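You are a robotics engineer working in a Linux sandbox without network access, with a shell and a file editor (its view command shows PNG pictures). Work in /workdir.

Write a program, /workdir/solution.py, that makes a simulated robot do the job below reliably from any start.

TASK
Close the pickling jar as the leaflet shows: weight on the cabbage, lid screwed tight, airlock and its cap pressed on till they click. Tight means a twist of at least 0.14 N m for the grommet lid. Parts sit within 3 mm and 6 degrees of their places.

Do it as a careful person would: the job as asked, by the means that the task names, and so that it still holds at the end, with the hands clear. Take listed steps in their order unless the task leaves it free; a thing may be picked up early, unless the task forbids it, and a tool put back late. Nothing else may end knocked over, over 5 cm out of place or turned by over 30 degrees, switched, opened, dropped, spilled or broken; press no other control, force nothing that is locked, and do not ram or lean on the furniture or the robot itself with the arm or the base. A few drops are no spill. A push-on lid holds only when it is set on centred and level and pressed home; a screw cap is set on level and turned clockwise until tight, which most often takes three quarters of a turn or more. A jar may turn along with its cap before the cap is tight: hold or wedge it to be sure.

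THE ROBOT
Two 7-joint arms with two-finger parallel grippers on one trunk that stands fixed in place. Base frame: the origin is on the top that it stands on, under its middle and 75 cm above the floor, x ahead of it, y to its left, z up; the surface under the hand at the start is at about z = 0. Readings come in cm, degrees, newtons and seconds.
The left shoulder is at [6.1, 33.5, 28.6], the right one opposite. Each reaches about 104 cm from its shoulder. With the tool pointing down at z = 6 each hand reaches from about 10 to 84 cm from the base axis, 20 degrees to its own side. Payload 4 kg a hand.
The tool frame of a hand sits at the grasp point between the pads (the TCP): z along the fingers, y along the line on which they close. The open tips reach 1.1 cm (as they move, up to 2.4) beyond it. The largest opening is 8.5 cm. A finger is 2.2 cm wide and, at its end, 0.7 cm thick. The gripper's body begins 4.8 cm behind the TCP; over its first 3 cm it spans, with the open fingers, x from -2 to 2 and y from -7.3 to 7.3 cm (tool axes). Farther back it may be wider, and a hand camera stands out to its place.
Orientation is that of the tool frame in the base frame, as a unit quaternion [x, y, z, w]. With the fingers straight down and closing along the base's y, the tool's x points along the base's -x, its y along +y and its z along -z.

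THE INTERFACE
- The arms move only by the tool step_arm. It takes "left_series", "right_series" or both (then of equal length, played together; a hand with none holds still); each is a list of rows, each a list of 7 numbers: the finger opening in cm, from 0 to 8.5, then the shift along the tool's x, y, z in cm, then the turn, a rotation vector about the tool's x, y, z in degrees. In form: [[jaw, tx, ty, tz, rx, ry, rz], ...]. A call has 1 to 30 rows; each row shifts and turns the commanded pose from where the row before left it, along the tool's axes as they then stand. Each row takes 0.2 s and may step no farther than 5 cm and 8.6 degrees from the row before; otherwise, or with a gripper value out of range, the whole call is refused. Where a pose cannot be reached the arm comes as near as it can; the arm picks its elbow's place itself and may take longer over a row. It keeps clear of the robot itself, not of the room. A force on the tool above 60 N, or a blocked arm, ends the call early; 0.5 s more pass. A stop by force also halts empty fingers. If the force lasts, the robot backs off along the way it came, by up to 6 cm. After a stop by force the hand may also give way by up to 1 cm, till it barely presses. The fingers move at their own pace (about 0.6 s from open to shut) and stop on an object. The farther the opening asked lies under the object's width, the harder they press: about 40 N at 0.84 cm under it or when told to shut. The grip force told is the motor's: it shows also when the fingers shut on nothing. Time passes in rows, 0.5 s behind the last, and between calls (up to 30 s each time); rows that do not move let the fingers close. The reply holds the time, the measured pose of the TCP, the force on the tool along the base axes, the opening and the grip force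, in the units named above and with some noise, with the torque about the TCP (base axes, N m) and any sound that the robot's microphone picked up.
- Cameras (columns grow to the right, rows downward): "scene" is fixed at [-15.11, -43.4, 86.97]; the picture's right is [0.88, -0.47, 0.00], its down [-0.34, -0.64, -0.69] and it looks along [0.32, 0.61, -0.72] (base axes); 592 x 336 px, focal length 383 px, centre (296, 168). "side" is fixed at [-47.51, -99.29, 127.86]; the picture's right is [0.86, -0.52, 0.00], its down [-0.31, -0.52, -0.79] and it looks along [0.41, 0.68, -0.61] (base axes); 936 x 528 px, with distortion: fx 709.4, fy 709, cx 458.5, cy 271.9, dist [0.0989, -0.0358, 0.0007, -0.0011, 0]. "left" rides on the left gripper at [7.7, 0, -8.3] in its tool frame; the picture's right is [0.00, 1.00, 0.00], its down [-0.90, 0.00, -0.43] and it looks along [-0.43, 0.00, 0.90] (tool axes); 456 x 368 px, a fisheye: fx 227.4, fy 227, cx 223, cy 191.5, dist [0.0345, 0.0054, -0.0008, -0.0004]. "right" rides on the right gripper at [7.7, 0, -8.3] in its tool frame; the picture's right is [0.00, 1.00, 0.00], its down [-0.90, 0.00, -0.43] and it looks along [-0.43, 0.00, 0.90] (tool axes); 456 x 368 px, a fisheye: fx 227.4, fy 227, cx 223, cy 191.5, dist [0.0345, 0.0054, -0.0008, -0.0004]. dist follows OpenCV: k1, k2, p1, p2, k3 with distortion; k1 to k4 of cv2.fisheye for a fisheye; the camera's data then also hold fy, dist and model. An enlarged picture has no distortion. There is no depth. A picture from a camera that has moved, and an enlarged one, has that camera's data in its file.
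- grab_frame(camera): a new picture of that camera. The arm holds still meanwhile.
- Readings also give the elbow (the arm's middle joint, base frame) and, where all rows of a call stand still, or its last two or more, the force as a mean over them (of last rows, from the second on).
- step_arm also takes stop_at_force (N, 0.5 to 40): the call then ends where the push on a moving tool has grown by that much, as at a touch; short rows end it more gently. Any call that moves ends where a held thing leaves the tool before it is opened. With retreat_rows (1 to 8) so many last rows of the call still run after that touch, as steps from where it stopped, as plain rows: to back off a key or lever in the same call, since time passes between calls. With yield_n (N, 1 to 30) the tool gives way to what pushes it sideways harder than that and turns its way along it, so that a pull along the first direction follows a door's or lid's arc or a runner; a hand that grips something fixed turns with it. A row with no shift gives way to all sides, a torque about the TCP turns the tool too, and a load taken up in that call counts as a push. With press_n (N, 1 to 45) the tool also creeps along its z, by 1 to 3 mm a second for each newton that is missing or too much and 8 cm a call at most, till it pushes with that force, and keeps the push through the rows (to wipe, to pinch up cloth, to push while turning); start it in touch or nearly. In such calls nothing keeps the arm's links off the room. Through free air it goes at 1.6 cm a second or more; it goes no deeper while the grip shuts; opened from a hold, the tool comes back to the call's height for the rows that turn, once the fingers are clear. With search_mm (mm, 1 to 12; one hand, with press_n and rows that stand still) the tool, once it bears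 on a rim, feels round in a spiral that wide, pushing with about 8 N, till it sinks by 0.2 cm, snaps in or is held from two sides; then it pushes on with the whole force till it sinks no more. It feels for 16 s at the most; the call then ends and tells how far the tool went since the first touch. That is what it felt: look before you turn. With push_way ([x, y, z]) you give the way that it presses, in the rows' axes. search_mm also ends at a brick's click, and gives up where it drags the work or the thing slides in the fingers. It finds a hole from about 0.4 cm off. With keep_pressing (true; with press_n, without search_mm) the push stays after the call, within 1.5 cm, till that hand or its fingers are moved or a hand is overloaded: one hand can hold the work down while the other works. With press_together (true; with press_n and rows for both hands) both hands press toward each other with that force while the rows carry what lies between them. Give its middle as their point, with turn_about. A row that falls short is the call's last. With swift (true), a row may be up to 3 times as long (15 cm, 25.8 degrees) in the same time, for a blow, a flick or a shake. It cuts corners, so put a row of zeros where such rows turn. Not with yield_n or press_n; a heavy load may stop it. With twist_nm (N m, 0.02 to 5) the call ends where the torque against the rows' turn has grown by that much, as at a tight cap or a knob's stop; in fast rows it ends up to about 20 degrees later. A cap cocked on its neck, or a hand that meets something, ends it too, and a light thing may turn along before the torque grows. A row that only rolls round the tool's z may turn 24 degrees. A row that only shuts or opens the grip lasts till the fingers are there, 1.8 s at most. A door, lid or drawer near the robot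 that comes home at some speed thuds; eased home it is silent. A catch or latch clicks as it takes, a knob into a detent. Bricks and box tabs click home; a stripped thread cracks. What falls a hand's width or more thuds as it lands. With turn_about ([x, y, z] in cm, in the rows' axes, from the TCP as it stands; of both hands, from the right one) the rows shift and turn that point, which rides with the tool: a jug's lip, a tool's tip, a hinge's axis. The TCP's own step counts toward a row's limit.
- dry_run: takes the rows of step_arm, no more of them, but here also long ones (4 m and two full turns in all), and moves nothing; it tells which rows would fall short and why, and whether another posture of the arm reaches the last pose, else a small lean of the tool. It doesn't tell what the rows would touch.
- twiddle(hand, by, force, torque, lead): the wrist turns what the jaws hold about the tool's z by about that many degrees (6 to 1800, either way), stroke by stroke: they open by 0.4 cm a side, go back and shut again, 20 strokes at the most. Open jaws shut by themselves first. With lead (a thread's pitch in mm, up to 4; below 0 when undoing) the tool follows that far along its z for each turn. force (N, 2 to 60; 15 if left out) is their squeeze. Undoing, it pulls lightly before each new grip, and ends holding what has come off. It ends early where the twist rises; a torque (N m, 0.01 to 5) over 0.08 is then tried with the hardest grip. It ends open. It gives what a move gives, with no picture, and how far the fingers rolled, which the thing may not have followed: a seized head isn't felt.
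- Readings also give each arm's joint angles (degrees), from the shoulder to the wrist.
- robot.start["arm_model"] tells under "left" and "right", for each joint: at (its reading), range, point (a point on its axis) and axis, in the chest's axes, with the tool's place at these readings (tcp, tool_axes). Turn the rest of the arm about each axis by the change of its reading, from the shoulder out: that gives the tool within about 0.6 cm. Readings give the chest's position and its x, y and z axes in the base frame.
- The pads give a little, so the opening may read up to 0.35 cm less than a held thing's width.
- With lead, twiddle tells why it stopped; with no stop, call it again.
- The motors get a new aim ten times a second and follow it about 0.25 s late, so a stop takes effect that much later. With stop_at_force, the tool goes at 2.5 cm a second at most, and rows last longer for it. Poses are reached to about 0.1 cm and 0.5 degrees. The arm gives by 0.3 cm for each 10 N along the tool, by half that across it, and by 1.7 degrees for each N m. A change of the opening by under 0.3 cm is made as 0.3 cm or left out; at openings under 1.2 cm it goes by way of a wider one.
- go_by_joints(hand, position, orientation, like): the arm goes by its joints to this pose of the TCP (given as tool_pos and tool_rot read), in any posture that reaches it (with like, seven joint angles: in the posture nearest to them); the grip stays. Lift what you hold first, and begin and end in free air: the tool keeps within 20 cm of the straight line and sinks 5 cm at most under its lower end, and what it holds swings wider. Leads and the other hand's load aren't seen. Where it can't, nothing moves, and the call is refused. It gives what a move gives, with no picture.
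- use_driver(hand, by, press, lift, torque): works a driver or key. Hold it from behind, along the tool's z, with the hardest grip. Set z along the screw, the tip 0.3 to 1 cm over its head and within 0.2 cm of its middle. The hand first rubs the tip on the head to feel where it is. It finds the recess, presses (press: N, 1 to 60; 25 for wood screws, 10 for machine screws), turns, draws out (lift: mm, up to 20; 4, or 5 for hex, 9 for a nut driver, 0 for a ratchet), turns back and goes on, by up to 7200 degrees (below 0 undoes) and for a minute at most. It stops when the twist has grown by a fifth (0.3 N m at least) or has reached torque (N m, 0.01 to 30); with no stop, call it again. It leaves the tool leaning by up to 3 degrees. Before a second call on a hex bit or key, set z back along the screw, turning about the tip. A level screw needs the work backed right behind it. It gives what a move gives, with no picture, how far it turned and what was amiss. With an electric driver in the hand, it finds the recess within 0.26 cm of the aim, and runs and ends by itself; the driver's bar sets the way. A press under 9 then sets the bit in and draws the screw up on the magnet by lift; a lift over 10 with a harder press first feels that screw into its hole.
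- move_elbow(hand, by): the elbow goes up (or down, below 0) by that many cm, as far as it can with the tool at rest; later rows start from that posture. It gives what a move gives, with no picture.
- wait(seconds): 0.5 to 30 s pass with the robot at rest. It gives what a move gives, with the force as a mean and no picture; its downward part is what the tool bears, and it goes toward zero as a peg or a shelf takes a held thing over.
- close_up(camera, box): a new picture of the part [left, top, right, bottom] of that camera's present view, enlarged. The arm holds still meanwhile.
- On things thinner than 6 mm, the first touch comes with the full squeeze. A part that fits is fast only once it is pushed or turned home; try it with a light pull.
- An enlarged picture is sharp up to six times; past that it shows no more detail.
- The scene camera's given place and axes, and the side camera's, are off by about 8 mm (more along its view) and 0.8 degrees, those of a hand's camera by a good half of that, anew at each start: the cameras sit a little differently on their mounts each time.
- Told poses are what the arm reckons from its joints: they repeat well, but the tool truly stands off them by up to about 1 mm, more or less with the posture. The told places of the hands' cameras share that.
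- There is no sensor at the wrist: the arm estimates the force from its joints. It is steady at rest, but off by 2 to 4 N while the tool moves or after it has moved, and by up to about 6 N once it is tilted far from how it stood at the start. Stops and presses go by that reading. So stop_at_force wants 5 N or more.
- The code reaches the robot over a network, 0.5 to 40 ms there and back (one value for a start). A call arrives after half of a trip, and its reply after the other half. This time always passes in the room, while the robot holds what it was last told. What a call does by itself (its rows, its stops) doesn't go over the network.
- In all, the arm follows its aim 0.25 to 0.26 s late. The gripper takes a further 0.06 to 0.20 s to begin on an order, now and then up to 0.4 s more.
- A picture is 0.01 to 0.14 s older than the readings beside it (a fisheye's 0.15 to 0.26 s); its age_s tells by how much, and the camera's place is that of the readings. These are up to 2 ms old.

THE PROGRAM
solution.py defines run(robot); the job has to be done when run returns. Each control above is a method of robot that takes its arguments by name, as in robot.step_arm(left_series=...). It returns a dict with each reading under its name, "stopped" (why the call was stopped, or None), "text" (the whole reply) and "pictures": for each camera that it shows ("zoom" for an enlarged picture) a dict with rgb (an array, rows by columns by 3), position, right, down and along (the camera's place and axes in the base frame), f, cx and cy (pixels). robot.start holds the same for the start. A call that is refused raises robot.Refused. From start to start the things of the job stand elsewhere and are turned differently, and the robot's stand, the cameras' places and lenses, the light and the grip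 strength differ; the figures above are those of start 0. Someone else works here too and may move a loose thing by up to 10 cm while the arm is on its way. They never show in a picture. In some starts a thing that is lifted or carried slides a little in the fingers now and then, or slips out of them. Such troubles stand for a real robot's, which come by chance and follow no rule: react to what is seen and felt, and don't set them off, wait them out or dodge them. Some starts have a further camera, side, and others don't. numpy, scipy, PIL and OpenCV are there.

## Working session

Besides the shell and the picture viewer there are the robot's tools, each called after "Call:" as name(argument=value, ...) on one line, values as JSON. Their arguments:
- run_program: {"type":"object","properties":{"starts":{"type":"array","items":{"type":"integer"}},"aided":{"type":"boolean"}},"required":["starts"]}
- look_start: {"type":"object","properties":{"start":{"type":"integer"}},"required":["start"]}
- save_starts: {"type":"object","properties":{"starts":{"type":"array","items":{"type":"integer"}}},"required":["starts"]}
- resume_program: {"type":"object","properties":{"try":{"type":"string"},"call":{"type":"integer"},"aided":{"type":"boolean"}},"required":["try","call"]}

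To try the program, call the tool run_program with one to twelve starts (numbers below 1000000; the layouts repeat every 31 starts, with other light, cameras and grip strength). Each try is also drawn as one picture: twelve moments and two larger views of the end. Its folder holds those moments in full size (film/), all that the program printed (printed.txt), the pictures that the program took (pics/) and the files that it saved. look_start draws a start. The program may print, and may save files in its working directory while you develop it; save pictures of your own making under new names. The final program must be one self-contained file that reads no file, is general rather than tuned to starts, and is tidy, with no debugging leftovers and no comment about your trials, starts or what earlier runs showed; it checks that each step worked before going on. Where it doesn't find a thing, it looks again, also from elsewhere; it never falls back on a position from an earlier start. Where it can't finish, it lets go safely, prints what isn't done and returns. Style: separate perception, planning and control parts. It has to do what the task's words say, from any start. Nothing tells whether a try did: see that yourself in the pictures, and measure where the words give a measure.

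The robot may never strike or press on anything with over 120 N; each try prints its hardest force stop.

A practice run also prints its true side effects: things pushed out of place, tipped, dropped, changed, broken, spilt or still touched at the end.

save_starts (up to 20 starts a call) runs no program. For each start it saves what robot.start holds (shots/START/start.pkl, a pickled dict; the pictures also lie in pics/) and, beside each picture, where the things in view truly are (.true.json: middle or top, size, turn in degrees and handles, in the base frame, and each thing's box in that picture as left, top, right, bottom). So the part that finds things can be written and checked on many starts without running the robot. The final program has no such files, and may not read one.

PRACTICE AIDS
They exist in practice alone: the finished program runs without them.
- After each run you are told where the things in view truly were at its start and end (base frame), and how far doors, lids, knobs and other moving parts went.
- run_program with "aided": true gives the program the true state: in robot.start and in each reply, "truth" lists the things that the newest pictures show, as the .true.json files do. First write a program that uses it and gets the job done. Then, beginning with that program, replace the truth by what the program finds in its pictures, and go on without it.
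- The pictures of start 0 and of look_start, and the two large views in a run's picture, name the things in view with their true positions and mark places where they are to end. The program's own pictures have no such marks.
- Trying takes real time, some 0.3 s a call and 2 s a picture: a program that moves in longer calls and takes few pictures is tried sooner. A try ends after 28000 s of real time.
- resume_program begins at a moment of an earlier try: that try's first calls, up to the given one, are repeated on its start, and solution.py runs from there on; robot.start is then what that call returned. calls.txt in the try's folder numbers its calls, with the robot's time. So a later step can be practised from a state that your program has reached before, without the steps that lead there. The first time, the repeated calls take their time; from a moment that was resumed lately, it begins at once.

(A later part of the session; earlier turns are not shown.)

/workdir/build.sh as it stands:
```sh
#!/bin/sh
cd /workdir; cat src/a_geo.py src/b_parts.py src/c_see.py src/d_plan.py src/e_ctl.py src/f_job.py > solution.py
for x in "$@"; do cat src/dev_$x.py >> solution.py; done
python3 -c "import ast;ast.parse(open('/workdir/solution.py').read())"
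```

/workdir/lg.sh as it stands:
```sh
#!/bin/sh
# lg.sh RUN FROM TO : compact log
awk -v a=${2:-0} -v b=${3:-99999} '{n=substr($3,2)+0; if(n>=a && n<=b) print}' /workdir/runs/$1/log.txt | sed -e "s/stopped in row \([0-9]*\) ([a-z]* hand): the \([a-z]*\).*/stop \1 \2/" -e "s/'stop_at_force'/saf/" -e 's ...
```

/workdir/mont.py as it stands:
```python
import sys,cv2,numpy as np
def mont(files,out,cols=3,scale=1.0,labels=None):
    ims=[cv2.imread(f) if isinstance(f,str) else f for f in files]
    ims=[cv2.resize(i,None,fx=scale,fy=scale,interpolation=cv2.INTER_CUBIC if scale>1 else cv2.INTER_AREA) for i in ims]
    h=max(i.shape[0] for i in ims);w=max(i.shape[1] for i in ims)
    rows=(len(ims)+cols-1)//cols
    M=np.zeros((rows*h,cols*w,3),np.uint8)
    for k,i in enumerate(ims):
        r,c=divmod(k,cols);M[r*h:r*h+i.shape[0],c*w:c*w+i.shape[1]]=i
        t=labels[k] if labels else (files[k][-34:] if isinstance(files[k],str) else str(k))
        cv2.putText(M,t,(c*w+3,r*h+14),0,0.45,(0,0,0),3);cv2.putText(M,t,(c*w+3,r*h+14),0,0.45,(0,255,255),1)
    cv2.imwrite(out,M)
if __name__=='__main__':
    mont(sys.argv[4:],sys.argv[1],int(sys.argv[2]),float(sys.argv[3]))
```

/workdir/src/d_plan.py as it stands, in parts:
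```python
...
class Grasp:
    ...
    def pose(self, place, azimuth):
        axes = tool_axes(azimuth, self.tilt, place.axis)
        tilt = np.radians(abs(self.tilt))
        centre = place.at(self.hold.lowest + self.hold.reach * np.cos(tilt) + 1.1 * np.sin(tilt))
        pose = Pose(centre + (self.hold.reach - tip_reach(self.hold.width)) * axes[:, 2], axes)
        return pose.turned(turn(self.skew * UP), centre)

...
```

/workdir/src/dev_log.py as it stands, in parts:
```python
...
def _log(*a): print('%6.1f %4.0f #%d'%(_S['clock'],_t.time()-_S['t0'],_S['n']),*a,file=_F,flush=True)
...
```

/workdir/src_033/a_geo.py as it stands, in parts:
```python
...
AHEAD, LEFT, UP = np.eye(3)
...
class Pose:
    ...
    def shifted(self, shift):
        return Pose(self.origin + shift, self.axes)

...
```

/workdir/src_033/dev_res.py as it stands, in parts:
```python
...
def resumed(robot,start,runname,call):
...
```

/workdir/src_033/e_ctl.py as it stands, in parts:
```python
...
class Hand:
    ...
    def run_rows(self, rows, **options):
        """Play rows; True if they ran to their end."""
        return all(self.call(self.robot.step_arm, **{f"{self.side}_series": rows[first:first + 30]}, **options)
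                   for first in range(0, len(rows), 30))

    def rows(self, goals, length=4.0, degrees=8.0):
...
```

```bash
cd /workdir && cat src/d_plan.py
```

```text
# ======================================================================================
# Planning
# ======================================================================================

TRAVEL_HEIGHT = 33.0    # hand and load stay above this while the arm goes by its joints


class Arm:
    """Kinematics of one arm: a shoulder and a wrist of three joints each, and an elbow."""
    REACH = (25.0, 72.0)

    def __init__(self, start, side):
        model = start["arm_model"][side]
        chest = Pose(np.array(start["chest position"]), np.array(start["chest axes"]).T)
        self.side = side
        self.known = self.joints = np.array(model["at"])
        self.limits = np.array(model["range"]) + [4, -4]
        self.points = chest.outer(model["point"])
        self.joint_axes = unit(np.array(model["axis"]) @ chest.axes.T)
        self.tool = Pose(chest.outer(model["tcp"]), chest.axes @ np.array(model["tool_axes"]).T)
        self.upright, points, axes = self.forward(np.zeros(7))
        self.signs = np.sign(axes[:, 1] + axes[:, 2])
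        self.shoulder = np.array([*points[0, :2], points[1, 2]])
        self.links = np.diff([*points[[1, 3, 5], 2], self.upright.origin[2]])

    def forward(self, joints):
        """The tool's pose, and a point on and the direction of each joint's axis."""
        frame, points, axes = Pose(np.zeros(3), np.eye(3)), [], []
        for point, axis, change in zip(self.points, self.joint_axes, joints - self.known):
            points.append(frame.outer(point))
            axes.append(frame.axes @ axis)
            frame = frame.turned(turn(axes[-1] * change), points[-1])
        return Pose(frame.outer(self.tool.origin), frame.axes @ self.tool.axes), np.array(points), np.array(axes)

    def stretch(self, pose):
        return pose.origin - self.links[2] * pose.axes[:, 2] - self.shoulder

    def reaches(self, pose):
        return self.REACH[0] < norm(self.stretch(pose)) < self.REACH[1]

    def climb(self, pose, rise):
        """Poses that lead up by some height, bent toward or away from the shoulder where the reach ends."""
        poses = []
        for height in np.linspace(0, rise, 1 + int(np.ceil(max(rise, 0) / 7)))[1:]:
            stretch = self.stretch(pose) + height * UP
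            level = stretch * [1, 1, 0]
            near, far = np.sqrt(np.maximum(np.add(self.REACH, (1, -1)) ** 2 - stretch[2] ** 2, 0))
            poses.append(pose.shifted(height * UP + unit(level) * np.clip(norm(level), near, far) - level))
        return poses

    def postures(self, pose, swivel):
        """Joint angles within the limits that reach a pose, with the elbow swung out by swivel."""
        upper, lower, _ = self.links
        stretch = self.stretch(pose)
        span, way = norm(stretch), unit(stretch)
        along = (upper ** 2 - lower ** 2 + span ** 2) / (2 * span)
        elbow = along * way + np.sqrt(upper ** 2 - along ** 2) * turn(swivel * way) @ unit(UP - way * way[2])
        found = []
        for flip in (1, -1):
            first, second = self._bearing(elbow, flip)
            frame = turn(first * UP) @ turn(second * LEFT)
            third, fourth = self._bearing((stretch - elbow) @ frame, 1)
            rest = (frame @ turn(third * UP) @ turn(fourth * LEFT)).T @ pose.axes @ self.upright.axes.T
            for twist in (1, -1):
                fifth, sixth = self._bearing(rest[:, 2], twist)
                seventh = np.degrees(np.arctan2(twist * rest[2, 1], -twist * rest[2, 0]))
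                found.append(self.signs * [first, second, third, fourth, fifth, sixth, seventh])
        return [joints for joints in found if self.slack(joints) > 0]

    @staticmethod
    def _bearing(way, sign):
        return np.degrees([np.arctan2(sign * way[1], sign * way[0]), sign * np.arctan2(norm(way[:2]), way[2])])

    def slack(self, joints):
        return min((joints - self.limits[:, 0]).min(), (self.limits[:, 1] - joints).min())

    def follow(self, poses):
        """The easiest unbroken series of postures along poses, with its cost, or None."""
        spans = [norm(self.stretch(pose)) for pose in poses]
        spare = min(min(spans) - self.REACH[0], self.REACH[1] - max(spans))
        if spare < 0:
            return None
        for swivel in (0, 20, -20, 40, -40):
            choices, paths = [self.postures(pose, swivel) for pose in poses], []
            for first in choices[0] if all(choices) else []:
                path = [first]
                for choice in choices[1:]:
                    path.append(min(choice, key=lambda joints: np.abs(joints - path[-1]).sum()))
                path = np.array(path)
                if np.abs(np.diff(path[:, 4:], axis=0)).max(initial=0) < 40:
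                    cost = (abs(swivel) / 25 + max(0, 3 - spare) / 2 + np.abs(path[:, [2, 4]]).max() / 100
                            + max(0, 20 - self.slack(path)) / 15 + max(0, 25 - np.abs(path[:, 5]).min()) / 10
                            + np.abs(first - self.joints).max() / 400)
                    paths.append((cost, path))
            if paths:
                return min(paths, key=lambda entry: entry[0])
        return None

    def balls(self, joints):
        """The forearm and the wrist as balls in the base frame."""
        points = self.forward(joints)[1]
        return np.column_stack([np.linspace(points[3], points[5], 8), np.full(8, 6.5)])


class Bench:
    """What is known of the surroundings: the board, the parts, and the zones to keep out of."""

    def __init__(self, board=None, places=()):
        self.board = board
        self.places = dict(places)

    def without(self, part):
        return Bench(self.board, (entry for entry in self.places.items() if entry[0] is not part))

    def floor(self, point):
        """Height of the surface under a point."""
        on_board = self.board is None or np.all(np.abs(self.board.inner(point)[:2]) < BOARD_HALF)
        return BOARD_TOP if on_board else 0.0

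    def floor_distance(self, points):
        board = box_distance(self.board.inner(points).T, (*-BOARD_HALF, -5), (*BOARD_HALF, BOARD_TOP))
        return np.minimum(points[:, 2], board)

    def fixture_distance(self, points):
        """Distance to the robot's stand, to the leaflet behind the board and to the rest of the table."""
        across, along, height = self.board.inner(points).T
        leaflet = np.maximum(0.94 * (BOARD_HALF[0] + 1 - across) + 0.34 * height, height - 28)
        beyond = np.maximum(BOARD_HALF[1] + 21 - np.abs(along), height - 31)
        mirrored = np.column_stack([points[:, 0], np.abs(points[:, 1]), points[:, 2]])
        return np.min([leaflet, beyond,
                       box_distance((norm(points[:, :2]), height), (-5, -5), (5, 8.7)),
                       box_distance(points.T, (-11.5, -2.7, 8.5), (7.8, 2.7, 10.4)),
                       line_distance(points, (0, 0, 10), (-24, 0, 90)) - 2.5,
                       line_distance(mirrored, (6, 33, 0), (6, 33, 30)) - 4.7,
                       norm(mirrored - (6, 33, 28)) - 7.0,
                       SOCKET.distance(Place(self.board.outer(SOCKET_AT), UP), points)], axis=0)

    def clearance(self, balls, apart_from=None, floor=True):
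        """The gap left between balls and the surroundings."""
        points = balls[:, :3]
        gaps = self.fixture_distance(points)
        if floor:
            gaps = np.minimum(gaps, self.floor_distance(points))
        for part, place in self.places.items():
            near = norm(points - part.middle(place)) < part.extent + balls[:, 3] + 3
            if part is not apart_from and near.any():
                gaps[near] = np.minimum(gaps[near], part.distance(place, points[near]))
        return (gaps - balls[:, 3]).min()


def placed_balls(poses, balls):
    return np.vstack([np.column_stack([pose.outer(balls[:, :3]), balls[:, 3]]) for pose in poses])


def body_balls(width, load=None):
    hand = hand_balls(round(width, 1))
    return hand if load is None else np.vstack([hand, load.balls()])


def lowest_point(pose, width, load):
    balls = placed_balls([pose], body_balls(width, load))
    return (balls[:, 2] - balls[:, 3]).min()


def filled_in(poses, length=2.5):
    return poses[:1] + [step for a, b in zip(poses, poses[1:]) for step in a.steps_to(b, length, 15.0)]


def over(start, goal):
    """From one pose to another: first up, then across, then down."""
    rise = goal.origin[2] - start.origin[2]
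    return [start.shifted(rise * UP) if rise > 0 else goal.shifted(-rise * UP), goal]


@dataclass(frozen=True, eq=False)
class Route:
    """Poses to go through, the first of them in free air."""
    arm: Arm
    poses: list
    lead: list          # the way down to them from the travelling height
    joints: np.ndarray  # the posture in which to begin that way
    cost: float


@dataclass(frozen=True)
class Grasp:
    """How a part is taken: where along it, and at what tilt of the fingers against its axis."""
    part: Part
    hold: Hold
    tilt: float
    skew: float = 0.0   # a lying part may be met at a slant
    sweep: int = 0      # how far the hand is to turn it clockwise

    @property
    def span(self):
        """The opening at which the pads meet the part."""
        skew = np.radians(abs(self.skew))
        return (self.hold.width + 2.2 * np.sin(skew)) / np.cos(skew)

    @property
    def opening(self):
        return min(self.span + self.hold.play, OPEN)

    def pose(self, place, azimuth):
        axes = tool_axes(azimuth, self.tilt, place.axis)
        tilt = np.radians(abs(self.tilt))
        centre = place.at(self.hold.lowest + self.hold.reach * np.cos(tilt) + 1.1 * np.sin(tilt))
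        pose = Pose(centre + (self.hold.reach - tip_reach(self.hold.width)) * axes[:, 2], axes)
        return pose.turned(turn(self.skew * UP), centre)

    def load(self):
        place = Place(np.zeros(3), UP)
        return Load(self.part, place.seen_from(replace(self, skew=0).pose(place, 0)), self.hold.width)


class Planner:
    """Finds grasps, viewpoints and routes that the arm can reach and that touch nothing."""

    def __init__(self, bench):
        self.bench = bench
        self.variety = 0.0      # lets other choices win, after the best ones have failed
        self.dice = np.random.default_rng(0)

    def cheapest(self, options, check, count=1):
        """The best results of check over (cost, option) pairs, which are tried in order of their cost."""
        found = []
        options = [(cost + self.variety * self.dice.random() ** 0.2, option) for cost, option in options]
        for cost, option in sorted(options, key=lambda entry: entry[0]):
            if len(found) >= count + 9 or (len(found) >= count and cost + 0.7 > found[count - 1][0]):
                break
            route = check(option)
            if route is not None:
                found.append((cost + route.cost, option, route))
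                found.sort(key=lambda entry: entry[0])
        return [(option, replace(route, cost=cost - self.variety)) for cost, option, route in found[:count]]

    def route(self, arm, poses, width, load=None, wanted=1.0, beyond=()):
        """Check a series of poses; those beyond it only have to be in reach. None if it cannot be done."""
        hand = body_balls(width)
        if not all(map(arm.reaches, poses)) or self.bench.clearance(placed_balls(poses[-1:], hand)) < 0:
            return None
        lead = [*arm.climb(poses[0], TRAVEL_HEIGHT - lowest_point(poses[0], width, load))[::-1], poses[0]]
        dense = filled_in(lead + poses[1:])
        balls = placed_balls(dense, hand)
        if self.bench.clearance(balls) < 0:
            return None
        if load:
            along, at_end = (self.bench.clearance(placed_balls(series, load.balls()), load.part, False)
                             for series in (dense, dense[-1:]))
            if along < min(-0.25, at_end - 0.1):
                return None
        followed = arm.follow(dense + filled_in([poses[-1], *beyond])[1:])
        if followed is None:
            return None
        cost, path = followed
        gap = self.bench.clearance(np.vstack([balls[balls[:, 3] > 0.3], *map(arm.balls, path[::-3])]))
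        return Route(arm, poses, lead, path[0], cost + 2 * max(0, wanted - gap) / wanted) if gap > 0 else None

    def crossings(self, arm, start, goal, width, load):
        """Ways on straight lines from one pose to another, the lowest first."""
        ends = [(pose, lowest_point(pose, width, load)) for pose in (start, goal)]
        for level in np.arange(max(height for _, height in ends), TRAVEL_HEIGHT + 4, 4.0):
            up, down = ([pose, *arm.climb(pose, level - height)] for pose, height in ends)
            across = filled_in([up[-1], down[-1]])
            if (self.bench.clearance(placed_balls(across, body_balls(width, load))) > 1.0
                    and arm.follow(filled_in(up + down[::-1]))):
                yield up[1:] + down[::-1]

    def deliveries(self, arm, load, count=1):
        """Routes that bring a held part straight down onto its seat, or as near as it may be let go."""
        part = load.part
        seat = self.bench.places[JAR].raised(part.seat)
        unseen = is_hidden(CAMERA.origin, part.skin(load.place), load.width).mean()
        poor_view = 6 * max(0, unseen - 0.5) + max(0, angle(CAMERA.axes[:, 2], -load.place.axis) - 50) / 20

        def check(azimuth):
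            pose = load.pose_for(seat, azimuth)
            for drop in np.arange(0, part.drop + 0.01, 0.15):
                if self.bench.clearance(placed_balls([pose.shifted(drop * UP)], body_balls(load.width + 1))) > 0:
                    poses = [pose.shifted(height * UP) for height in (part.entry + 1.5, drop)]
                    route = self.route(arm, poses, load.width + 1, wanted=1.5)
                    return route and replace(route, cost=route.cost + drop)
            return None

        return [route for _, route in self.cheapest([(poor_view, 140 * i) for i in range(18)], check, count)]

    def set_downs(self, arm, load, count=1):
        """Routes that put a held part down on a free spot of the board."""
        part, bench = load.part, self.bench
        rests = [(8, tool_axes(0, 0) @ load.place.axis)] + [(0, UP)] * (part is not CUP)
        if part in (CUP, BELL):
            rests += [(1, axis) for axis in (LEFT, -LEFT, -AHEAD, AHEAD)]
        options = []
        for across, along in itertools.product((-7, -2, 3, 8), range(-20, 21, 5)):
            spot = bench.board.outer((across, along, BOARD_TOP))
            cramp = self.cramp(part, spot)
            for cost, axis in rests if cramp < 3.5 else []:
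                place = Place(spot - axis * part.height / 2, axis)
                place = Place(place.foot + (BOARD_TOP - part.skin(place)[:, 2].min()) * UP, axis)
                poses = [load.pose_for(place, azimuth) for azimuth in range(0, 360, 30)]
                options += [(cost + cramp + (angle(pose.axes[:, 2], -UP) / 40) ** 2, pose) for pose in poses]
        found = self.cheapest(options, lambda pose: self.route(arm, [pose.shifted(3 * UP), pose], load.width + 2, load), count)
        return [route for _, route in found]

    def pickups(self, arms, part, holds, skews, onward, count=3):
        """Ways to take a part from which onward(arm, load) finds a route: (grasp, route) pairs."""
        place, known = self.bench.places[part], {}

        def check(option):
            arm, grasp, azimuth, slanting = option
            key, pose = (arm, grasp.hold, grasp.tilt), grasp.pose(place, azimuth)
            start = pose.shifted(6 * (-pose.axes[:, 2] if slanting else UP))
            if known.get(key) == [] or not arm.reaches(pose) or not self.fits_round(grasp, start, pose):
                return None
            route = self.route(arm, [start, pose], grasp.opening, grasp.load())
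            if route and key not in known:
                known[key] = onward(arm, grasp.load())
            return replace(route, cost=route.cost + known[key][0].cost) if route and known[key] else None

        options = []
        tilts = (0, 5, 10, 15, 20, 27, 35, 45, 55, 65, 73, 81, 90, 99, 107, 115, 125)
        for tilt, azimuth in itertools.product({*tilts, *(-tilt for tilt in tilts)}, range(0, 360, 10)):
            axes = tool_axes(azimuth, tilt, place.axis)
            lean, roll = angle(axes[:, 2], -UP), abs(angle(axes[:, 1], UP) - 90)
            if lean < 60 and roll < 35:
                for hold, skew, (arm, extra) in itertools.product(holds, skews, arms):
                    cost = extra + hold.cost + roll / 12 + (lean / 35) ** 2 + abs(tilt) / 30 + abs(skew) / 10
                    options += [(cost + 0.3 * slanting, (arm, Grasp(part, hold, tilt, skew), azimuth, slanting))
                                for slanting in range(1 + (lean > 8))]
        return [(option[1], route) for option, route in self.cheapest(options, check, count)]

    def to_the_jar(self, arms, part):
        """Ways to take a part so that it can be put in its place."""
        return self.pickups(arms, part, part.holds, (0,), self.deliveries)

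    def into_the_open(self, arms, part):
        """Ways to take a part that is hard to get at, only to put it down where there is more room."""
        skews = (0, 15, -15, 28, -28, 40, -40) if self.bench.places[part].tilt > 60 else (0,)
        return self.pickups(arms, part, part.rough_holds or part.holds, skews, self.set_downs)

    def rakes(self, arms, part):
        """Ways to draw a part that cannot be taken toward more room with a fingertip: (opening, route) pairs."""
        place = self.bench.places[part]
        middle, skin, floor = part.middle(place), part.skin(place), self.bench.floor(part.middle(place))
        rest = Planner(self.bench.without(part))

        def check(option):
            arm, width, touching, way, length = option
            hand = body_balls(width)[:, :3]
            starts = (touching.shifted(-back * way) for back in np.arange(0.5, 7, 0.4))
            start = next((pose for pose in starts if part.distance(place, pose.outer(hand)).min() > 0.4), None)
            for above in [] if start is None else [start.shifted(3 * UP), start.shifted(2 * UP - 5 * start.axes[:, 2])]:
                poses = [above, start, *(pose.shifted((length + 0.4) * way) for pose in (start, above))]
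                route = self.route(arm, poses[:2], width) and rest.route(arm, poses, width)
                if route:
                    return route
            return None

        moves, options = [], []
        for way, length in itertools.product(map(heading, range(0, 360, 15)), (3, 6)):
            swept = np.vstack([skin + step * way for step in range(1, length + 1)])
            free = rest.bench.clearance(np.column_stack([swept, np.zeros(len(swept))]), None, False) > 0.3
            gain = self.cramp(part, middle) - self.cramp(part, middle + length * way)
            if free and gain > 0.3 and self.bench.floor_distance(swept).min() > -0.2:
                moves.append((2 * abs(np.sin(2 * np.radians(angle(way, place.axis)))) - 2 * gain, way, length))
        for (arm, extra), azimuth, tilt, finger, lift in itertools.product(arms, range(0, 360, 15), range(-50, 51, 10), (0, 1, -1), (0.1, 1.0)):
            axes, width = tool_axes(azimuth, tilt), OPEN * abs(finger)
            pose = Pose(middle - axes @ (0, finger * OPEN / 2, tip_reach(width)), axes)
            pose = pose.shifted((floor + lift - lowest_point(pose, width, None)) * UP)
            if arm.reaches(pose) and rest.bench.clearance(placed_balls([pose], body_balls(width))) > 0:
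                options += [(cost + extra + lift + (tilt / 35) ** 2, (arm, width, pose, way, length)) for cost, way, length in moves]
        return [(option[1], route) for option, route in self.cheapest(options, check, 3)]

    def cramp(self, part, spot):
        """How awkward a spot is for a part: near other things, or close under a shoulder."""
        room = self.bench.clearance(np.array([[*spot[:2], 3.0, part.extent]]), part, False)
        return max(0, 9 - room) / 2 + max(0, 30 - np.hypot(spot[0] - 6, abs(spot[1]) - 33)) / 8

    def fits_round(self, grasp, start, pose):
        """Whether the open fingers get round the part, and close, without meeting anything."""
        closed = placed_balls([pose], body_balls(grasp.hold.width))
        return (self.bench.clearance(closed, grasp.part) > 0
                and self.bench.clearance(placed_balls(start.steps_to(pose, 1.0, 15.0)[2:], body_balls(grasp.opening))) > 0)

    def viewpoint(self, arm, part, choices, width, load=None, distance=22.0, then=()):
        """A route from a pose in which the hand's camera sees a part clearly, on through further poses.

        choices lists (cost, tool axes).
        """
        place = self.bench.places[part]
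        skin, middle = part.skin(place), place.at(part.height * 0.6)
        others = [(other, there) for other, there in self.bench.places.items() if norm((there.foot - place.foot)[:2]) > 2]

        def check(pose):
            rays = unit(CAMERA.inner(pose.inner(skin)))
            if (np.any(np.abs(rays[:, :2]) > (0.8, 0.7))
                    or is_hidden(CAMERA.origin, pose.inner(skin), width, load).mean() > 0.03
                    or self.bench.clearance(placed_balls([pose], body_balls(width, load))) < 1.2):
                return None
            poses = [pose, *over(pose, then[0])] if then else [pose]
            route = self.route(arm, poses, width, load, 1.0 if then else 3.0, then[1:])
            if route is None:
                return None
            eye = pose.outer(CAMERA.origin)
            rays = (eye + (skin - eye) * np.linspace(0.2, 0.95, 24)[:, None, None]).reshape(-1, 3)
            gaps = np.min([self.bench.fixture_distance(rays), *(other.distance(there, rays) for other, there in others)], axis=0)
            blocked = (gaps < 0).reshape(24, -1).any(axis=0).mean()
            return replace(route, poses=poses + list(then[1:]), cost=route.cost + 10 * blocked) if blocked < 0.4 else None

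        in_cup = part is BELL and place.foot[2] > JAR.height
        options, best_slant = [], 36 if part is JAR else 0 if in_cup else 18
        for (cost, axes), upward, sideways, extra in itertools.product(choices, (0, 9, 18, 27), (0, -20, 20, -36, 36), (0, 6, 12, 20)):
            way = axes @ CAMERA.axes @ turn(upward * AHEAD) @ turn(sideways * LEFT) @ UP
            slant = angle(way, -UP)
            if slant < 62:
                pose = Pose(middle - (distance + extra) * way - axes @ CAMERA.origin, axes)
                options.append((cost + extra / 6 + abs(sideways) / 30 + ((slant - best_slant) / 18) ** 2, pose))
        found = self.cheapest(options, check)
        return found[0][1] if found else None

    def from_above(self, arms, part, hold, sweeps=(0,), tilts=(0, 5, 10, 20, 30), azimuths=range(0, 360, 30)):
        """Ways to meet a part on the jar from above and turn clockwise by a sweep: (grasp, route) pairs."""
        place = self.bench.places[part]

        def check(option):
            arm, grasp, azimuth = option
            poses = [grasp.pose(place, azimuth - turned) for turned in range(0, grasp.sweep + 1, 15)]
            return self.route(arm, [poses[0].shifted(3.5 * UP), *poses], grasp.opening, wanted=2.0)

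        options = [(extra + abs(tilt) / 4 + (max(sweeps) - sweep) / 40, (arm, Grasp(part, hold, tilt, sweep=sweep), azimuth))
                   for arm, extra in arms for tilt in {*tilts, *(-tilt for tilt in tilts)}
                   for sweep in sweeps for azimuth in azimuths]
        return [(option[1], route) for option, route in self.cheapest(options, check, 3)]

    def regrips(self, arms, part, offset):
        """Ways to take a part by its knob where it lies off centre in its place.

        The pads lie along the weight's offset and close along the bell's; only their corners fit into the cup.
        """
        azimuths = np.degrees(np.arctan2(offset[1], offset[0])) + np.array([0, 180, 15, -15, 165, -165])
        if part is WEIGHT:
            return self.from_above(arms, part, part.knob, azimuths=azimuths)
        return Planner(self.bench.without(CUP)).from_above(arms, part, part.knob, tilts=(45,), azimuths=azimuths + 90)

    def swing_is_clear(self, arm, goal, width, load):
        """Whether hand and load stay clear while the joints go evenly to a posture."""
        poses = [arm.forward(joints)[0] for joints in np.linspace(arm.joints, goal, 25)]
        return self.bench.clearance(placed_balls(poses, body_balls(width, load))) > 0.5
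```

```bash
cd /workdir && ls runs/035_start74/fit*cap* | head -20 | tr '\n' ' '; python3 mont.py v/m.png 4 0.7 runs/035_start65/fit197* runs/035_start65/fit204* runs/035_start73/fit104* runs/035_start74/fit29[0-9]*cap* runs/035_start74/fit306* $(ls runs/035_start74/fit3[1-4]*cap* | head -6)
```

```text
runs/035_start74/fit015_see_cap.jpg runs/035_start74/fit054_see_cap.jpg runs/035_start74/fit291_see_cap.jpg runs/035_start74/fit298_held_cap.jpg runs/035_start74/fit306_see_cap.jpg runs/035_start74/fit307_see_cap.jpg runs/035_start74/fit308_see_cap.jpg runs/035_start74/fit314_see_cap.jpg runs/035_start74/fit321_held_cap.jpg runs/035_start74/fit329_held_cap.jpg runs/035_start74/fit345_held_cap.jpg runs/035_start74/fit365_see_cap.jpg runs/035_start74/fit372_see_cap.jpg runs/035_start74/fit379_held_cap.jpg runs/035_start74/fit387_held_cap.jpg runs/035_start74/fit403_held_cap.jpg runs/035_start74/fit422_see_cap.jpg runs/035_start74/fit429_see_cap.jpg runs/035_start74/fit436_held_cap.jpg runs/035_start74/fit444_held_cap.jpg 
```

View /workdir/v/m.png

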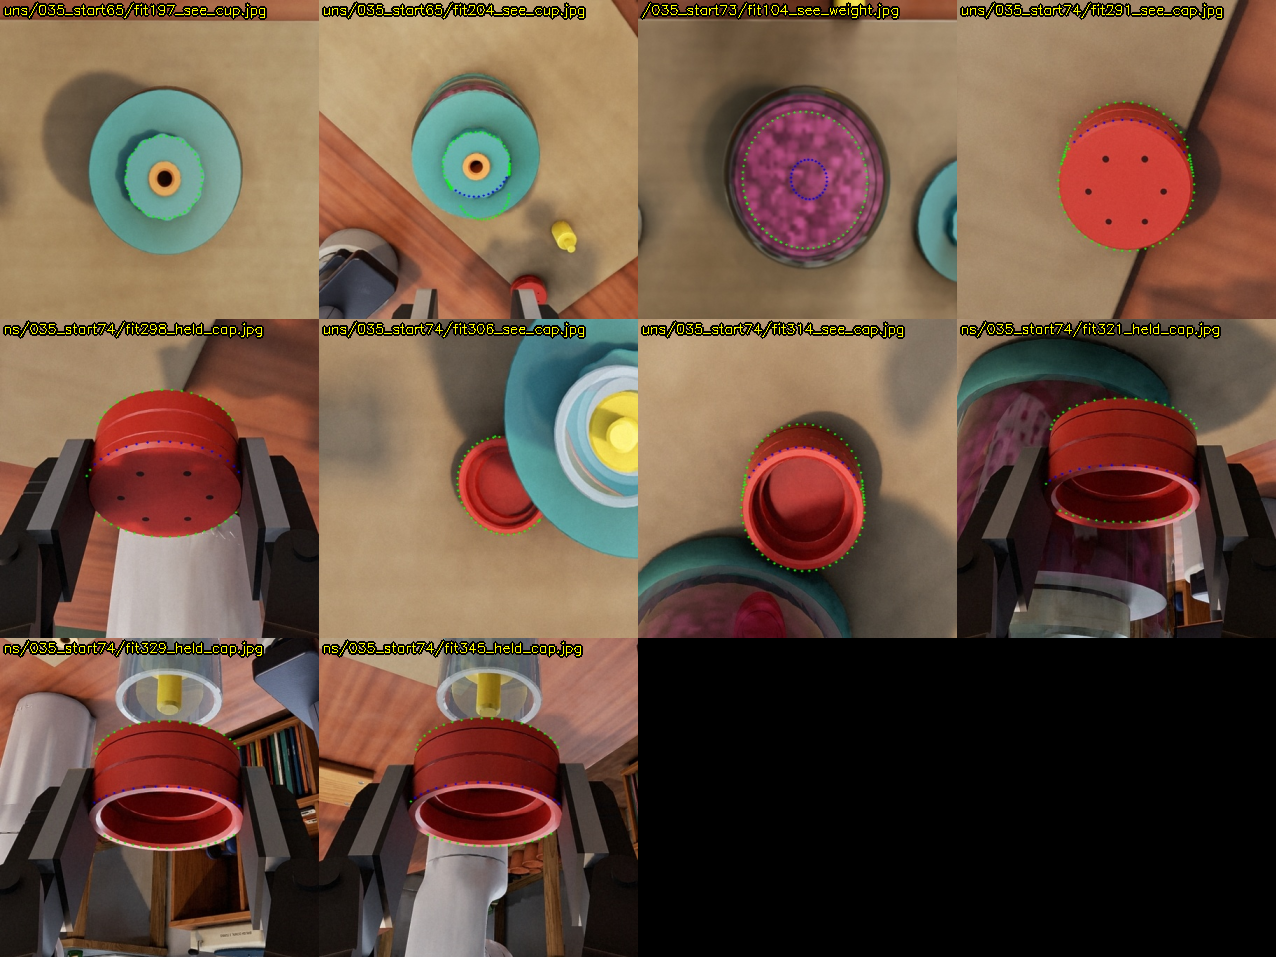

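```bash
cd /workdir && cat src/dev_res.py src/dev_x3.py; cat lib.py; ls runs/035_start65/pics | sed -n '1,5p'; ls runs/035_start65/pics | wc -l; ls shots | tr '\n' ' '
```

```text
# ---- resume harness: rebuild a Job from a logged fit entry
def resumed(robot,start,runname,call):
    import pickle
    now=robot.start;ERR=pickle.load(open('/workdir/v/err.pkl','rb'))
    class R:
        Refused=robot.Refused
        def __getattr__(s,n): return getattr(robot,n)
    R.start={**pickle.load(open(f'/workdir/shots/{start}/start.pkl','rb')),**{k:v for k,v in now.items() if k!='pictures'}}
    J=Job(_R(R()));_S['job']=J;BY={p.name:p for p in PARTS}
    es=[e for e in pickle.load(open(f'/workdir/runs/{runname}/fits.pkl','rb')) if e['n']<=call];e=es[-1]
    J.bench.board=Pose(*e['board']);J.places.update({BY[n]:Place(*q) for n,q in e['places'].items()});J.seated.update(BY[n] for n in e['seated'])
    for h in (J.right,J.left):
        h.jaw=round(h.width,1) if h.width<8.4 else OPEN;h.arm.joints=h.reading('joint angles');mine=[x for x in es if x['side']==h.side and x['known']]
        if mine: h.eye.mount.error=ERR.get((runname.replace('_start','s'),h.side),mine[-1]['error']);h.eye.mount.known=True
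        h.parked=h.side!=e['side']
    if e['load']:
        h=J.right if e['side']=='right' else J.left;l=e['load'];h.load=Load(BY[l[0]],Place(l[1],l[2]),l[3]);h.jaw=max(l[3]-1,0)
    return J

def run(robot):
    try:
        J=resumed(robot,47,'026_start47',94);h=J.right
        def look(h): J.check(h,WEIGHT);_log('OFF',J.off_centre(WEIGHT))
        look(h)
        for o in ((-.8,.5,0),(0,-1.15,0),(.2,.15,0)):
            off=J.off_centre(WEIGHT);o=np.array(o);J.shift_jar(J.places[JAR].foot)
            for h,g,pose in J.reached(J.planner.regrips(J.arms,WEIGHT,o)): break
            h.feel(pose.shifted(off-o/2),.3);h.grip(g)
            for sh in (off-o/2+.3*UP,o/2+.3*UP,o/2+.05*UP): h.feel(pose.shifted(sh),.2)
            J.let_go(h,clearance=.6);look(h);look(J.centre(WEIGHT))
    except Exception:
        import traceback;_log('CRASH',traceback.format_exc())
    _pk.dump(_K,open('fits.pkl','wb'))
import os
os.environ['OMP_NUM_THREADS']=os.environ['OPENBLAS_NUM_THREADS']='1'
exec(compile(''.join(open('/workdir/src/'+f).read() for f in('a_geo.py','b_parts.py','c_see.py','d_plan.py')),'all','exec'))
from dview import load
from mont import mont
import time,sys,pickle,re
np.set_printoptions(precision=2,suppress=True,linewidth=170)
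NAMES={JAR:'pickling jar',WEIGHT:'pickle weight',LID:'grommet lid',CUP:'airlock cup',BELL:'float bell',CAP:'vent cap'}
BYNAME={n:p for p,n in NAMES.items()}
nothing=lambda p:np.zeros(len(p),bool)
def draw(view,part,place,covered=nothing,size=456):
    e=visible_edges(part,place,view.camera.origin,covered);im=view.rgb[...,::-1].astype(np.uint8).copy()
    for p,t in zip(view.project(e.points),e.tints): cv2.circle(im,(int(p[0]*16),int(p[1]*16)),18,(255,0,0) if t=='shade' else (0,255,0),-1,cv2.LINE_AA,4)
    return im
import glob
BY={p.name:p for p in PARTS}
def fits(pat):
    for f in sorted(glob.glob(f'/workdir/runs/{pat}/fits.pkl')):
        for e in pickle.load(open(f,'rb')):
            e['run']=f.split('/')[-2].replace('_start','s');e['P']=BY[e['part']];e['Pose']=Pose(*e['pose']);yield e
def view_of(e,error=None):
    m=Mount();m.error=e['error'] if error is None else error;m.known=e['known'];o,A=e['told']
    return View(dict(rgb=cv2.imdecode(e['rgb'],1),position=o,right=A[:,0],down=A[:,1],along=A[:,2],f=e['focal'][0],fy=e['focal'][1],cx=e['centre'][0]+.5,cy=e['centre'][1]+.5),m)
class FakeHand:
    def __init__(s,e):
        s.side=e['side'];s.pose=e['Pose'];s.width=e['width'];l=e['load'];s.load=l and Load(BY[l[0]],Place(l[1],l[2]),l[3])
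def eye_of(e,error=None):
    E=Eye.__new__(Eye);E.hand=FakeHand(e);E.bench=Bench();E.bench.board=Pose(*e['board']);E.bench.places={BY[n]:Place(*q) for n,q in e['places'].items()}
    v=view_of(e,error);E.mount=v.mount;E.close_up=lambda *a:v;return E
000_left.json
000_left.png
000_right.json
000_right.png
000_scene.json
274
0 1 10 11 12 13 14 15 16 17 18 19 2 3 4 45 47 5 6 7 8 9 
```

Call:
save_starts(starts=[65,73,74,76,77,67])

```text
shots/65: start.pkl, pics/000_scene.true.json, pics/000_right.true.json, pics/000_left.true.json, pics/000_side.true.json
shots/73: start.pkl, pics/000_scene.true.json, pics/000_right.true.json, pics/000_left.true.json, pics/000_side.true.json
shots/74: start.pkl, pics/000_scene.true.json, pics/000_right.true.json, pics/000_left.true.json, pics/000_side.true.json
shots/76: start.pkl, pics/000_scene.true.json, pics/000_right.true.json, pics/000_left.true.json, pics/000_side.true.json
shots/77: start.pkl, pics/000_scene.true.json, pics/000_right.true.json, pics/000_left.true.json, pics/000_side.true.json
shots/67: start.pkl, pics/000_scene.true.json, pics/000_right.true.json, pics/000_left.true.json, pics/000_side.true.json
```

```bash
cd /workdir && cat > src/dev_x4.py <<'EOF'

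def run(robot):
    import time
    try:
        J=resumed(robot,65,'035_start65',185);h=J.right;h.jaw=2.5
        def snap(tag):
            a=robot.grab_frame(camera='right');t=[x for x in a.get('truth',[]) if x['name']=='airlock cup']
            _log(tag,a['clock'],t and (t[0]['centre'],t[0].get('tilt')),h.pose.origin,h.width)
            cv2.imwrite('s%s.jpg'%tag,a['pictures']['right']['rgb'][...,::-1])
        snap('a00')
        h.run_rows(h.rows([h.pose.shifted(6*UP)],1.5))
        for i in range(14):
            snap('b%02d'%i);time.sleep(.15)
    except Exception:
        import traceback;_log('CRASH',traceback.format_exc())
EOF
./build.sh log res x4
```

```text
(no output)
```

Call:
resume_program(try="035_start65", call=185, aided=true)

```text
start 65: the program ran to its end; ended at 302 s after 1 calls; force stops 0; side effects: pk lock is still touched; picture: runs/037_start65/film.png
truly, at the start (base frame, cm): pickling jar middle [22.0, 2.0, 7.8], turned -90.0 degrees; pickle weight middle [29.0, -17.9, 2.9], turned 27.0 degrees; float bell middle [21.3, -13.5, 3.7], turned -121.0 degrees; grommet lid middle [27.8, 15.5, 2.9], turned 119.0 degrees; airlock cup middle [12.3, 19.8, 2.8], turned -75.0 degrees; vent cap middle [13.1, -17.1, 2.1], turned 50.0 degrees; pickling leaflet middle [50.6, 2.0, 13.3], turned -90.0 degrees; bean jug middle [47.0, -27.1, 4.3], turned -90.0 degrees; masa ball middle [50.1, 29.9, 3.3]; nutcracker lever middle [40.8, 60.0, 19.6], turned to -95.0 degrees (shut -95.0, open 0.0); masa ball middle [59.1, 28.9, 3.3]; pickling board middle [25.5, 3.0, 2.1], turned -90.0 degrees; pastry dough middle [57.1, 44.0, 3.3]; pastry board middle [57.0, 40.0, 0.8], turned 180.0 degrees
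truly, at the end (base frame, cm): pickling jar middle [22.1, 2.1, 7.8], turned -90.0 degrees; pickle weight middle [22.1, 2.0, 12.1], turned 37.0 degrees; float bell middle [21.3, -13.5, 3.7], turned -121.0 degrees; grommet lid middle [22.1, 2.1, 15.1], turned -131.0 degrees; airlock cup middle [12.3, 19.8, 2.8], turned -115.0 degrees; vent cap middle [13.1, -17.1, 2.1], turned 50.0 degrees; pickling board middle [25.5, 3.0, 2.1], turned -90.0 degrees; cherry stoner plunger middle [27.0, 79.0, 18.7], slid to -0.0 (shut 0.0, open 3.4); nutcracker lever middle [40.8, 60.0, 19.6], turned to -95.0 degrees (shut -95.0, open 0.0); masa ball middle [50.1, 29.9, 3.3]; pickling leaflet middle [50.6, 2.0, 13.3], turned -90.0 degrees
truly, parts that move: nutcracker lever turns from -95 (shut) to 0 (open) degrees: -95 at the start, -95 to -95 on the way, -95 at the end; cherry stoner plunger slides from 0 (shut) to 34 (open) mm: -0 at the start, -0 to -0 on the way, -0 at the end
```

```bash
cd /workdir && cat runs/037_start65/log.txt | cut -c1-200; ls runs | tail -3; ls runs/035_start65/pics | sed -n '150,175p' | tr '\n' ' '
```

```text
   0.0  335 #0 CRASH Traceback (most recent call last):
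  File "solution.py", line 2001, in run
    snap('a00')
    ~~~~^^^^^^^
  File "solution.py", line 1999, in snap
    _log(tag,a['clock'],t and (t[0]['centre'],t[0].get('tilt')),h.pose.origin,h.width)
             ~^^^^^^^^^
KeyError: 'clock'

035_start76
035_start77
037_start65
283_zoom.png 288_right.json 288_right.png 289_zoom.json 289_zoom.png 290_zoom.json 290_zoom.png 291_zoom.json 291_zoom.png 292_zoom.json 292_zoom.png 293_zoom.json 293_zoom.png 294_zoom.json 294_zoom.png 300_zoom.json 300_zoom.png 301_zoom.json 301_zoom.png 302_zoom.json 302_zoom.png 307_right.json 307_right.png 308_zoom.json 308_zoom.png 309_zoom.json 
```

```bash
cd /workdir && sed -i "s/_log(tag,a\['clock'\],/_log(tag,/" src/dev_x4.py && ./build.sh log res x4
```

```text
(no output)
```

Call:
resume_program(try="035_start65", call=185, aided=true)

```text
start 65: the program ran to its end; ended at 306 s after 16 calls; force stops 0; side effects: pk lock is still touched; picture: runs/038_start65/film.png
truly, at the start (base frame, cm): pickling jar middle [22.0, 2.0, 7.8], turned -90.0 degrees; pickle weight middle [29.0, -17.9, 2.9], turned 27.0 degrees; float bell middle [21.3, -13.5, 3.7], turned -121.0 degrees; grommet lid middle [27.8, 15.5, 2.9], turned 119.0 degrees; airlock cup middle [12.3, 19.8, 2.8], turned -75.0 degrees; vent cap middle [13.1, -17.1, 2.1], turned 50.0 degrees; pickling leaflet middle [50.6, 2.0, 13.3], turned -90.0 degrees; bean jug middle [47.0, -27.1, 4.3], turned -90.0 degrees; masa ball middle [50.1, 29.9, 3.3]; nutcracker lever middle [40.8, 60.0, 19.6], turned to -95.0 degrees (shut -95.0, open 0.0); masa ball middle [59.1, 28.9, 3.3]; pickling board middle [25.5, 3.0, 2.1], turned -90.0 degrees; pastry dough middle [57.1, 44.0, 3.3]; pastry board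 middle [57.0, 40.0, 0.8], turned 180.0 degrees
truly, at the end (base frame, cm): pickling jar middle [22.1, 2.1, 7.8], turned -90.0 degrees; pickle weight middle [22.1, 2.0, 12.1], turned 37.0 degrees; float bell middle [21.3, -13.5, 3.7], turned -121.0 degrees; grommet lid middle [22.1, 2.1, 15.1], turned -131.0 degrees; airlock cup middle [12.3, 19.8, 8.9], turned -116.0 degrees; vent cap middle [13.1, -17.1, 2.1], turned 50.0 degrees; pickling board middle [25.5, 3.0, 2.1], turned -90.0 degrees; cherry stoner plunger middle [27.0, 79.0, 18.7], slid to -0.0 (shut 0.0, open 3.4); nutcracker lever middle [40.8, 60.0, 19.6], turned to -95.0 degrees (shut -95.0, open 0.0); pickling leaflet middle [50.6, 2.0, 13.3], turned -90.0 degrees; masa ball middle [50.1, 29.9, 3.3]
truly, parts that move: nutcracker lever turns from -95 (shut) to 0 (open) degrees: -95 at the start, -95 to -95 on the way, -95 at the end; cherry stoner plunger slides from 0 (shut) to 34 (open) mm: -0 at the start, -0 to -0 on the way, -0 at the end
```

```bash
cd /workdir && grep -B7 -A2 "TROUBLE" runs/035_start67/log.txt | cut -c1-230; echo ======76; ./lg.sh 035_start76 395 448 190; echo ====== ; grep -h "checked float\|RECENTRE\|checked weight" runs/035_*/log.txt | cut -c18-80 | tr '\n' ';'
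```

```text
 373.0  508 #214   grip left airlock cup 3.37 [ 21.47 -18.93   4.15]
 375.5  513 #217    fit held airlock cup q0.99 s0.90 [ 21.84 -13.7    8.83] t90.4 err [ 0.01 -0.19  0.  ] true tilt 91 l [70, 39, -3, 92, -1, 41, 22]
 375.5  514 #217   viewpoint lid 0.0s None
 379.5  521 #219     move err [0.03 0.01 0.01]
 380.6  523 #221    fit see lid q0.99 s0.80 [ 26.79 -32.33  13.29] t0.1 err [-0.   -0.03 -0.01] true tilt 0 offjar [0. 0.] l [73, 39, 9, 56, -6, 85, -21]
 384.7  530 #223     step 18 {} [27.18, -30.35, 33.85] F [1.6, 1.8, -1.4] T 0.15 w 3.37 ['the left upper arm leant on something, up to 63 N', 'stopped in row 15 (left hand): the arm was blocked (upper arm on something outside); th
 385.7  532 #224      wait ['the left upper arm leant on something, up to 24 N']
 385.7  532 #224 TROUBLE the left hand did not get where it was sent
 386.6  534 #225     step 2 {} [27.22, -30.34, 39.96] F [1.1, 2.1, 0.4] T 0.45 w 3.37 ['the left upper arm leant on something, up to 7 N']
 386.6  534 #225   viewpoint lid 0.0s None
 391.8  543 #227     move err [-0.06 -0.04 -0.06]
 392.8  546 #229    fit see lid q1.00 s0.80 [ 26.79 -32.33  13.29] t0.1 err [-0.01 -0.03 -0.01] true tilt 0 offjar [0. 0.] l [64, 40, -12, 56, 7, 85, -29]
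 398.0  554 #231     step 18 {} [27.26, -30.94, 29.23] F [1.0, 1.0, 0.1] T 0.16 w 3.37 ['the left upper arm leant on something, up to 87 N', 'stopped in row 18 (left hand): the arm was blocked (upper arm on something outside); the
 399.0  556 #232 TROUBLE the left hand did not get where it was sent
 406.9  569 #235     move err [0.11 0.11 0.03]
 412.0  577 #236     step 23 {'stop_at_force': 6.0} [33.04, -17.16, 4.18] F [-2.4, 1.3, 4.0] T 0.02 w 3.37 
======76
 674.8 961 #401 fit see float bell q1.00 s0.86 [ 28.79 -14.36 2.07] t88.2 err [-0. 0.04 0.05] true tilt 89 r [51, 25, 0, 119, 9, 44, -147]
 680.1 965 #404 step 13 {saf: 6.0} [28.81, -9.05, 4.2] F [0.2, -0.3, 0.9] T 0.08 w 2.37 
 681.2 966 #405 grip right float bell 0.76 [28.8 -9.05 4.21]
 683.6 969 #408 fit held float bell q1.00 s0.80 [ 28.84 -14.67 7.95] t85.3 err [0.04 0.03 0.07] true tilt 90 r [51, 25, 1, 120, 7, 41, -146]
 683.6 970 #408 viewpoint lid 0.0s None
 683.6 971 #409 dry_run right hand would fall short: row 7 (row 7: joint 6, 7 at its end (1 is at the shoulder); short by 2.0 cm and 10.0 degrees; another posture of the arm reaches the last
 683.6 972 #410 dry_run right hand would fall short: row 8, 9 (row 8: joint 6, 7 at its end (1 is at the shoulder); short by 2.6 cm and 12.0 degrees; another posture of the arm reaches the l
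 683.6 972 #411 dry_run right hand would fall short: row 8, 9, 10 (row 8: joint 6, 7 at its end (1 is at the shoulder); short by 3.4 cm and 16.0 degrees; another posture of the arm reaches t
 683.6 972 #412 dry_run right hand would fall short: row 9, 10, 11 (row 9: joint 6, 7 at its end (1 is at the shoulder); short by 4.4 cm and 21.0 degrees; another posture of the arm reaches 
 700.9 991 #414 swing with load True
 702.4 993 #416 move err [ 0.11 0. -0. ]
 703.5 995 #418 fit see lid q1.00 s0.69 [22.04 2.14 13.31] t0.2 err [0.04 0.05 0.01] true tilt 0 offjar [0. 0.] r [58, 26, -3, 78, 1, 76, 119]
 703.5 996 #419 dry_run right hand would fall short: row 7 (row 7: joint 3, 7 at its end (1 is at the shoulder); short by 5.7 cm and 1.0 degrees; another posture of the arm reaches the last 
 703.5 996 #420 dry_run right hand would fall short: row 8 (row 8: joint 3, 7 at its end (1 is at the shoulder); short by 5.7 cm and 1.0 degrees; another posture of the arm reaches the last 
 703.5 996 #421 dry_run right hand would fall short: row 10 (row 10: joint 3, 7 at its end (1 is at the shoulder); short by 5.7 cm and 1.0 degrees; another posture of the arm reaches the las
 705.1 998 #423 REFUSED go_by_joints it found no way there; nothing moved
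 710.2 1004 #424 swing with load True
 715.4 1010 #425 swing with load True
 715.4 1010 #425 swing with load True
 716.9 1012 #427 move err [-0. 0.1 -0.05]
 717.7 1013 #428 move err [ 0.03 -0.01 0.02]
 718.7 1015 #430 fit held float bell q1.00 s0.71 [21.41 3.29 24.93] t7.4 err [-0.23 0.4 0.01] true tilt 4 offjar [-0.2 0.5] r [13, 28, 0, 127, -69, 86, -23]
 718.7 1015 #430 TROUBLE the float bell has slid in the fingers
 720.5 1017 #431 viewpoint lid 0.0s None
 720.5 1019 #432 dry_run right hand would fall short: row 5, 6, 7 (row 5: joint 6, 7 at its end (1 is at the shoulder); short by 1.6 cm and 17.0 degrees; another posture of the arm reaches t
 720.5 1019 #433 REFUSED go_by_joints it found no way there; nothing moved
 726.6 1025 #434 swing with load True
 731.6 1030 #435 swing with load True
 731.6 1030 #435 swing with load True
 733.1 1032 #437 move err [-0.06 0.04 0.01]
 734.2 1034 #439 fit see lid q1.00 s0.71 [22.04 2.17 13.31] t0.1 err [0.04 0.08 0.01] true tilt 0 offjar [0. 0.] r [59, 26, -2, 78, 1, 76, 119]
 734.2 1034 #440 dry_run right hand would fall short: row 8 (row 8: joint 3, 7 at its end (1 is at the shoulder); short by 1.9 cm and 0.0 degrees; another posture of the arm reaches the last
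 734.2 1035 #441 dry_run right hand would fall short: row 10 (row 10: joint 3, 7 at its end (1 is at the shoulder); short by 1.9 cm and 0.0 degrees; another posture of the arm reaches the la
 734.2 1035 #442 dry_run right hand would fall short: row 10 (row 10: joint 3, 7 at its end (1 is at the shoulder); short by 1.9 cm and 0.0 degrees; another posture of the arm reaches the la
 735.9 1037 #444 REFUSED go_by_joints it found no way there; nothing moved
 741.0 1043 #445 swing with load True
 746.4 1049 #446 swing with load True
 746.4 1049 #446 swing with load True
 748.2 1051 #448 step 5 {} [23.16, 0.05, 30.99] F [-0.3, 2.2, 2.1] T 0.31 w 0.0 ['heard: thud, thud', 'stop 5 held
 748.2 1051 #448 TROUBLE the float bell is no longer in the fingers
======
 checked weight [-0.07 -0.07  0.  ]; checked weight [-0.04  0.02  0.  ];  checked float bell [0.06 0.05 0.  ]; checked weight [-0.04 -0.05  0.  ];  checked float bell [ 0.07 -0.11  0.  ]; checked weight [-0.06  0.08  0.  ];  checked float bell [-0.03  0.    0.  ]; checked weight [-0.02 -0.07  0.  ];  checked float bell [-0.01  0.04  0.  ];  checked weight [ 0.1  -0.07  0.  ];  checked float bell [0.05 0.07 0.  ]; checked weight [ 0.01 -0.05  0.  ];  checked float bell [ 0.06 -0.1   0.  ];  checked weight [0.08 0.07 0.  ];  checked float bell [0.16 0.06 0.  ]; checked weight [-0.02  0.02  0.  ];  checked float bell [-0.04  0.05  0.  ];  checked weight [-0.02 -0.09  0.  ];  checked float bell [ 0.03 -0.1   0.  ];  checked weight [-0.03 -0.14  0.  ];  checked float bell [0.11 0.01 0.  ]; checked weight [-0.04 -0.08  0.  ];  checked float bell [ 0.13 -0.14  0.  ];RECENTRE [ 0.13 -0.14  0.  ];  checked float bell [ 0.08 -0.18  0.  ];
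```

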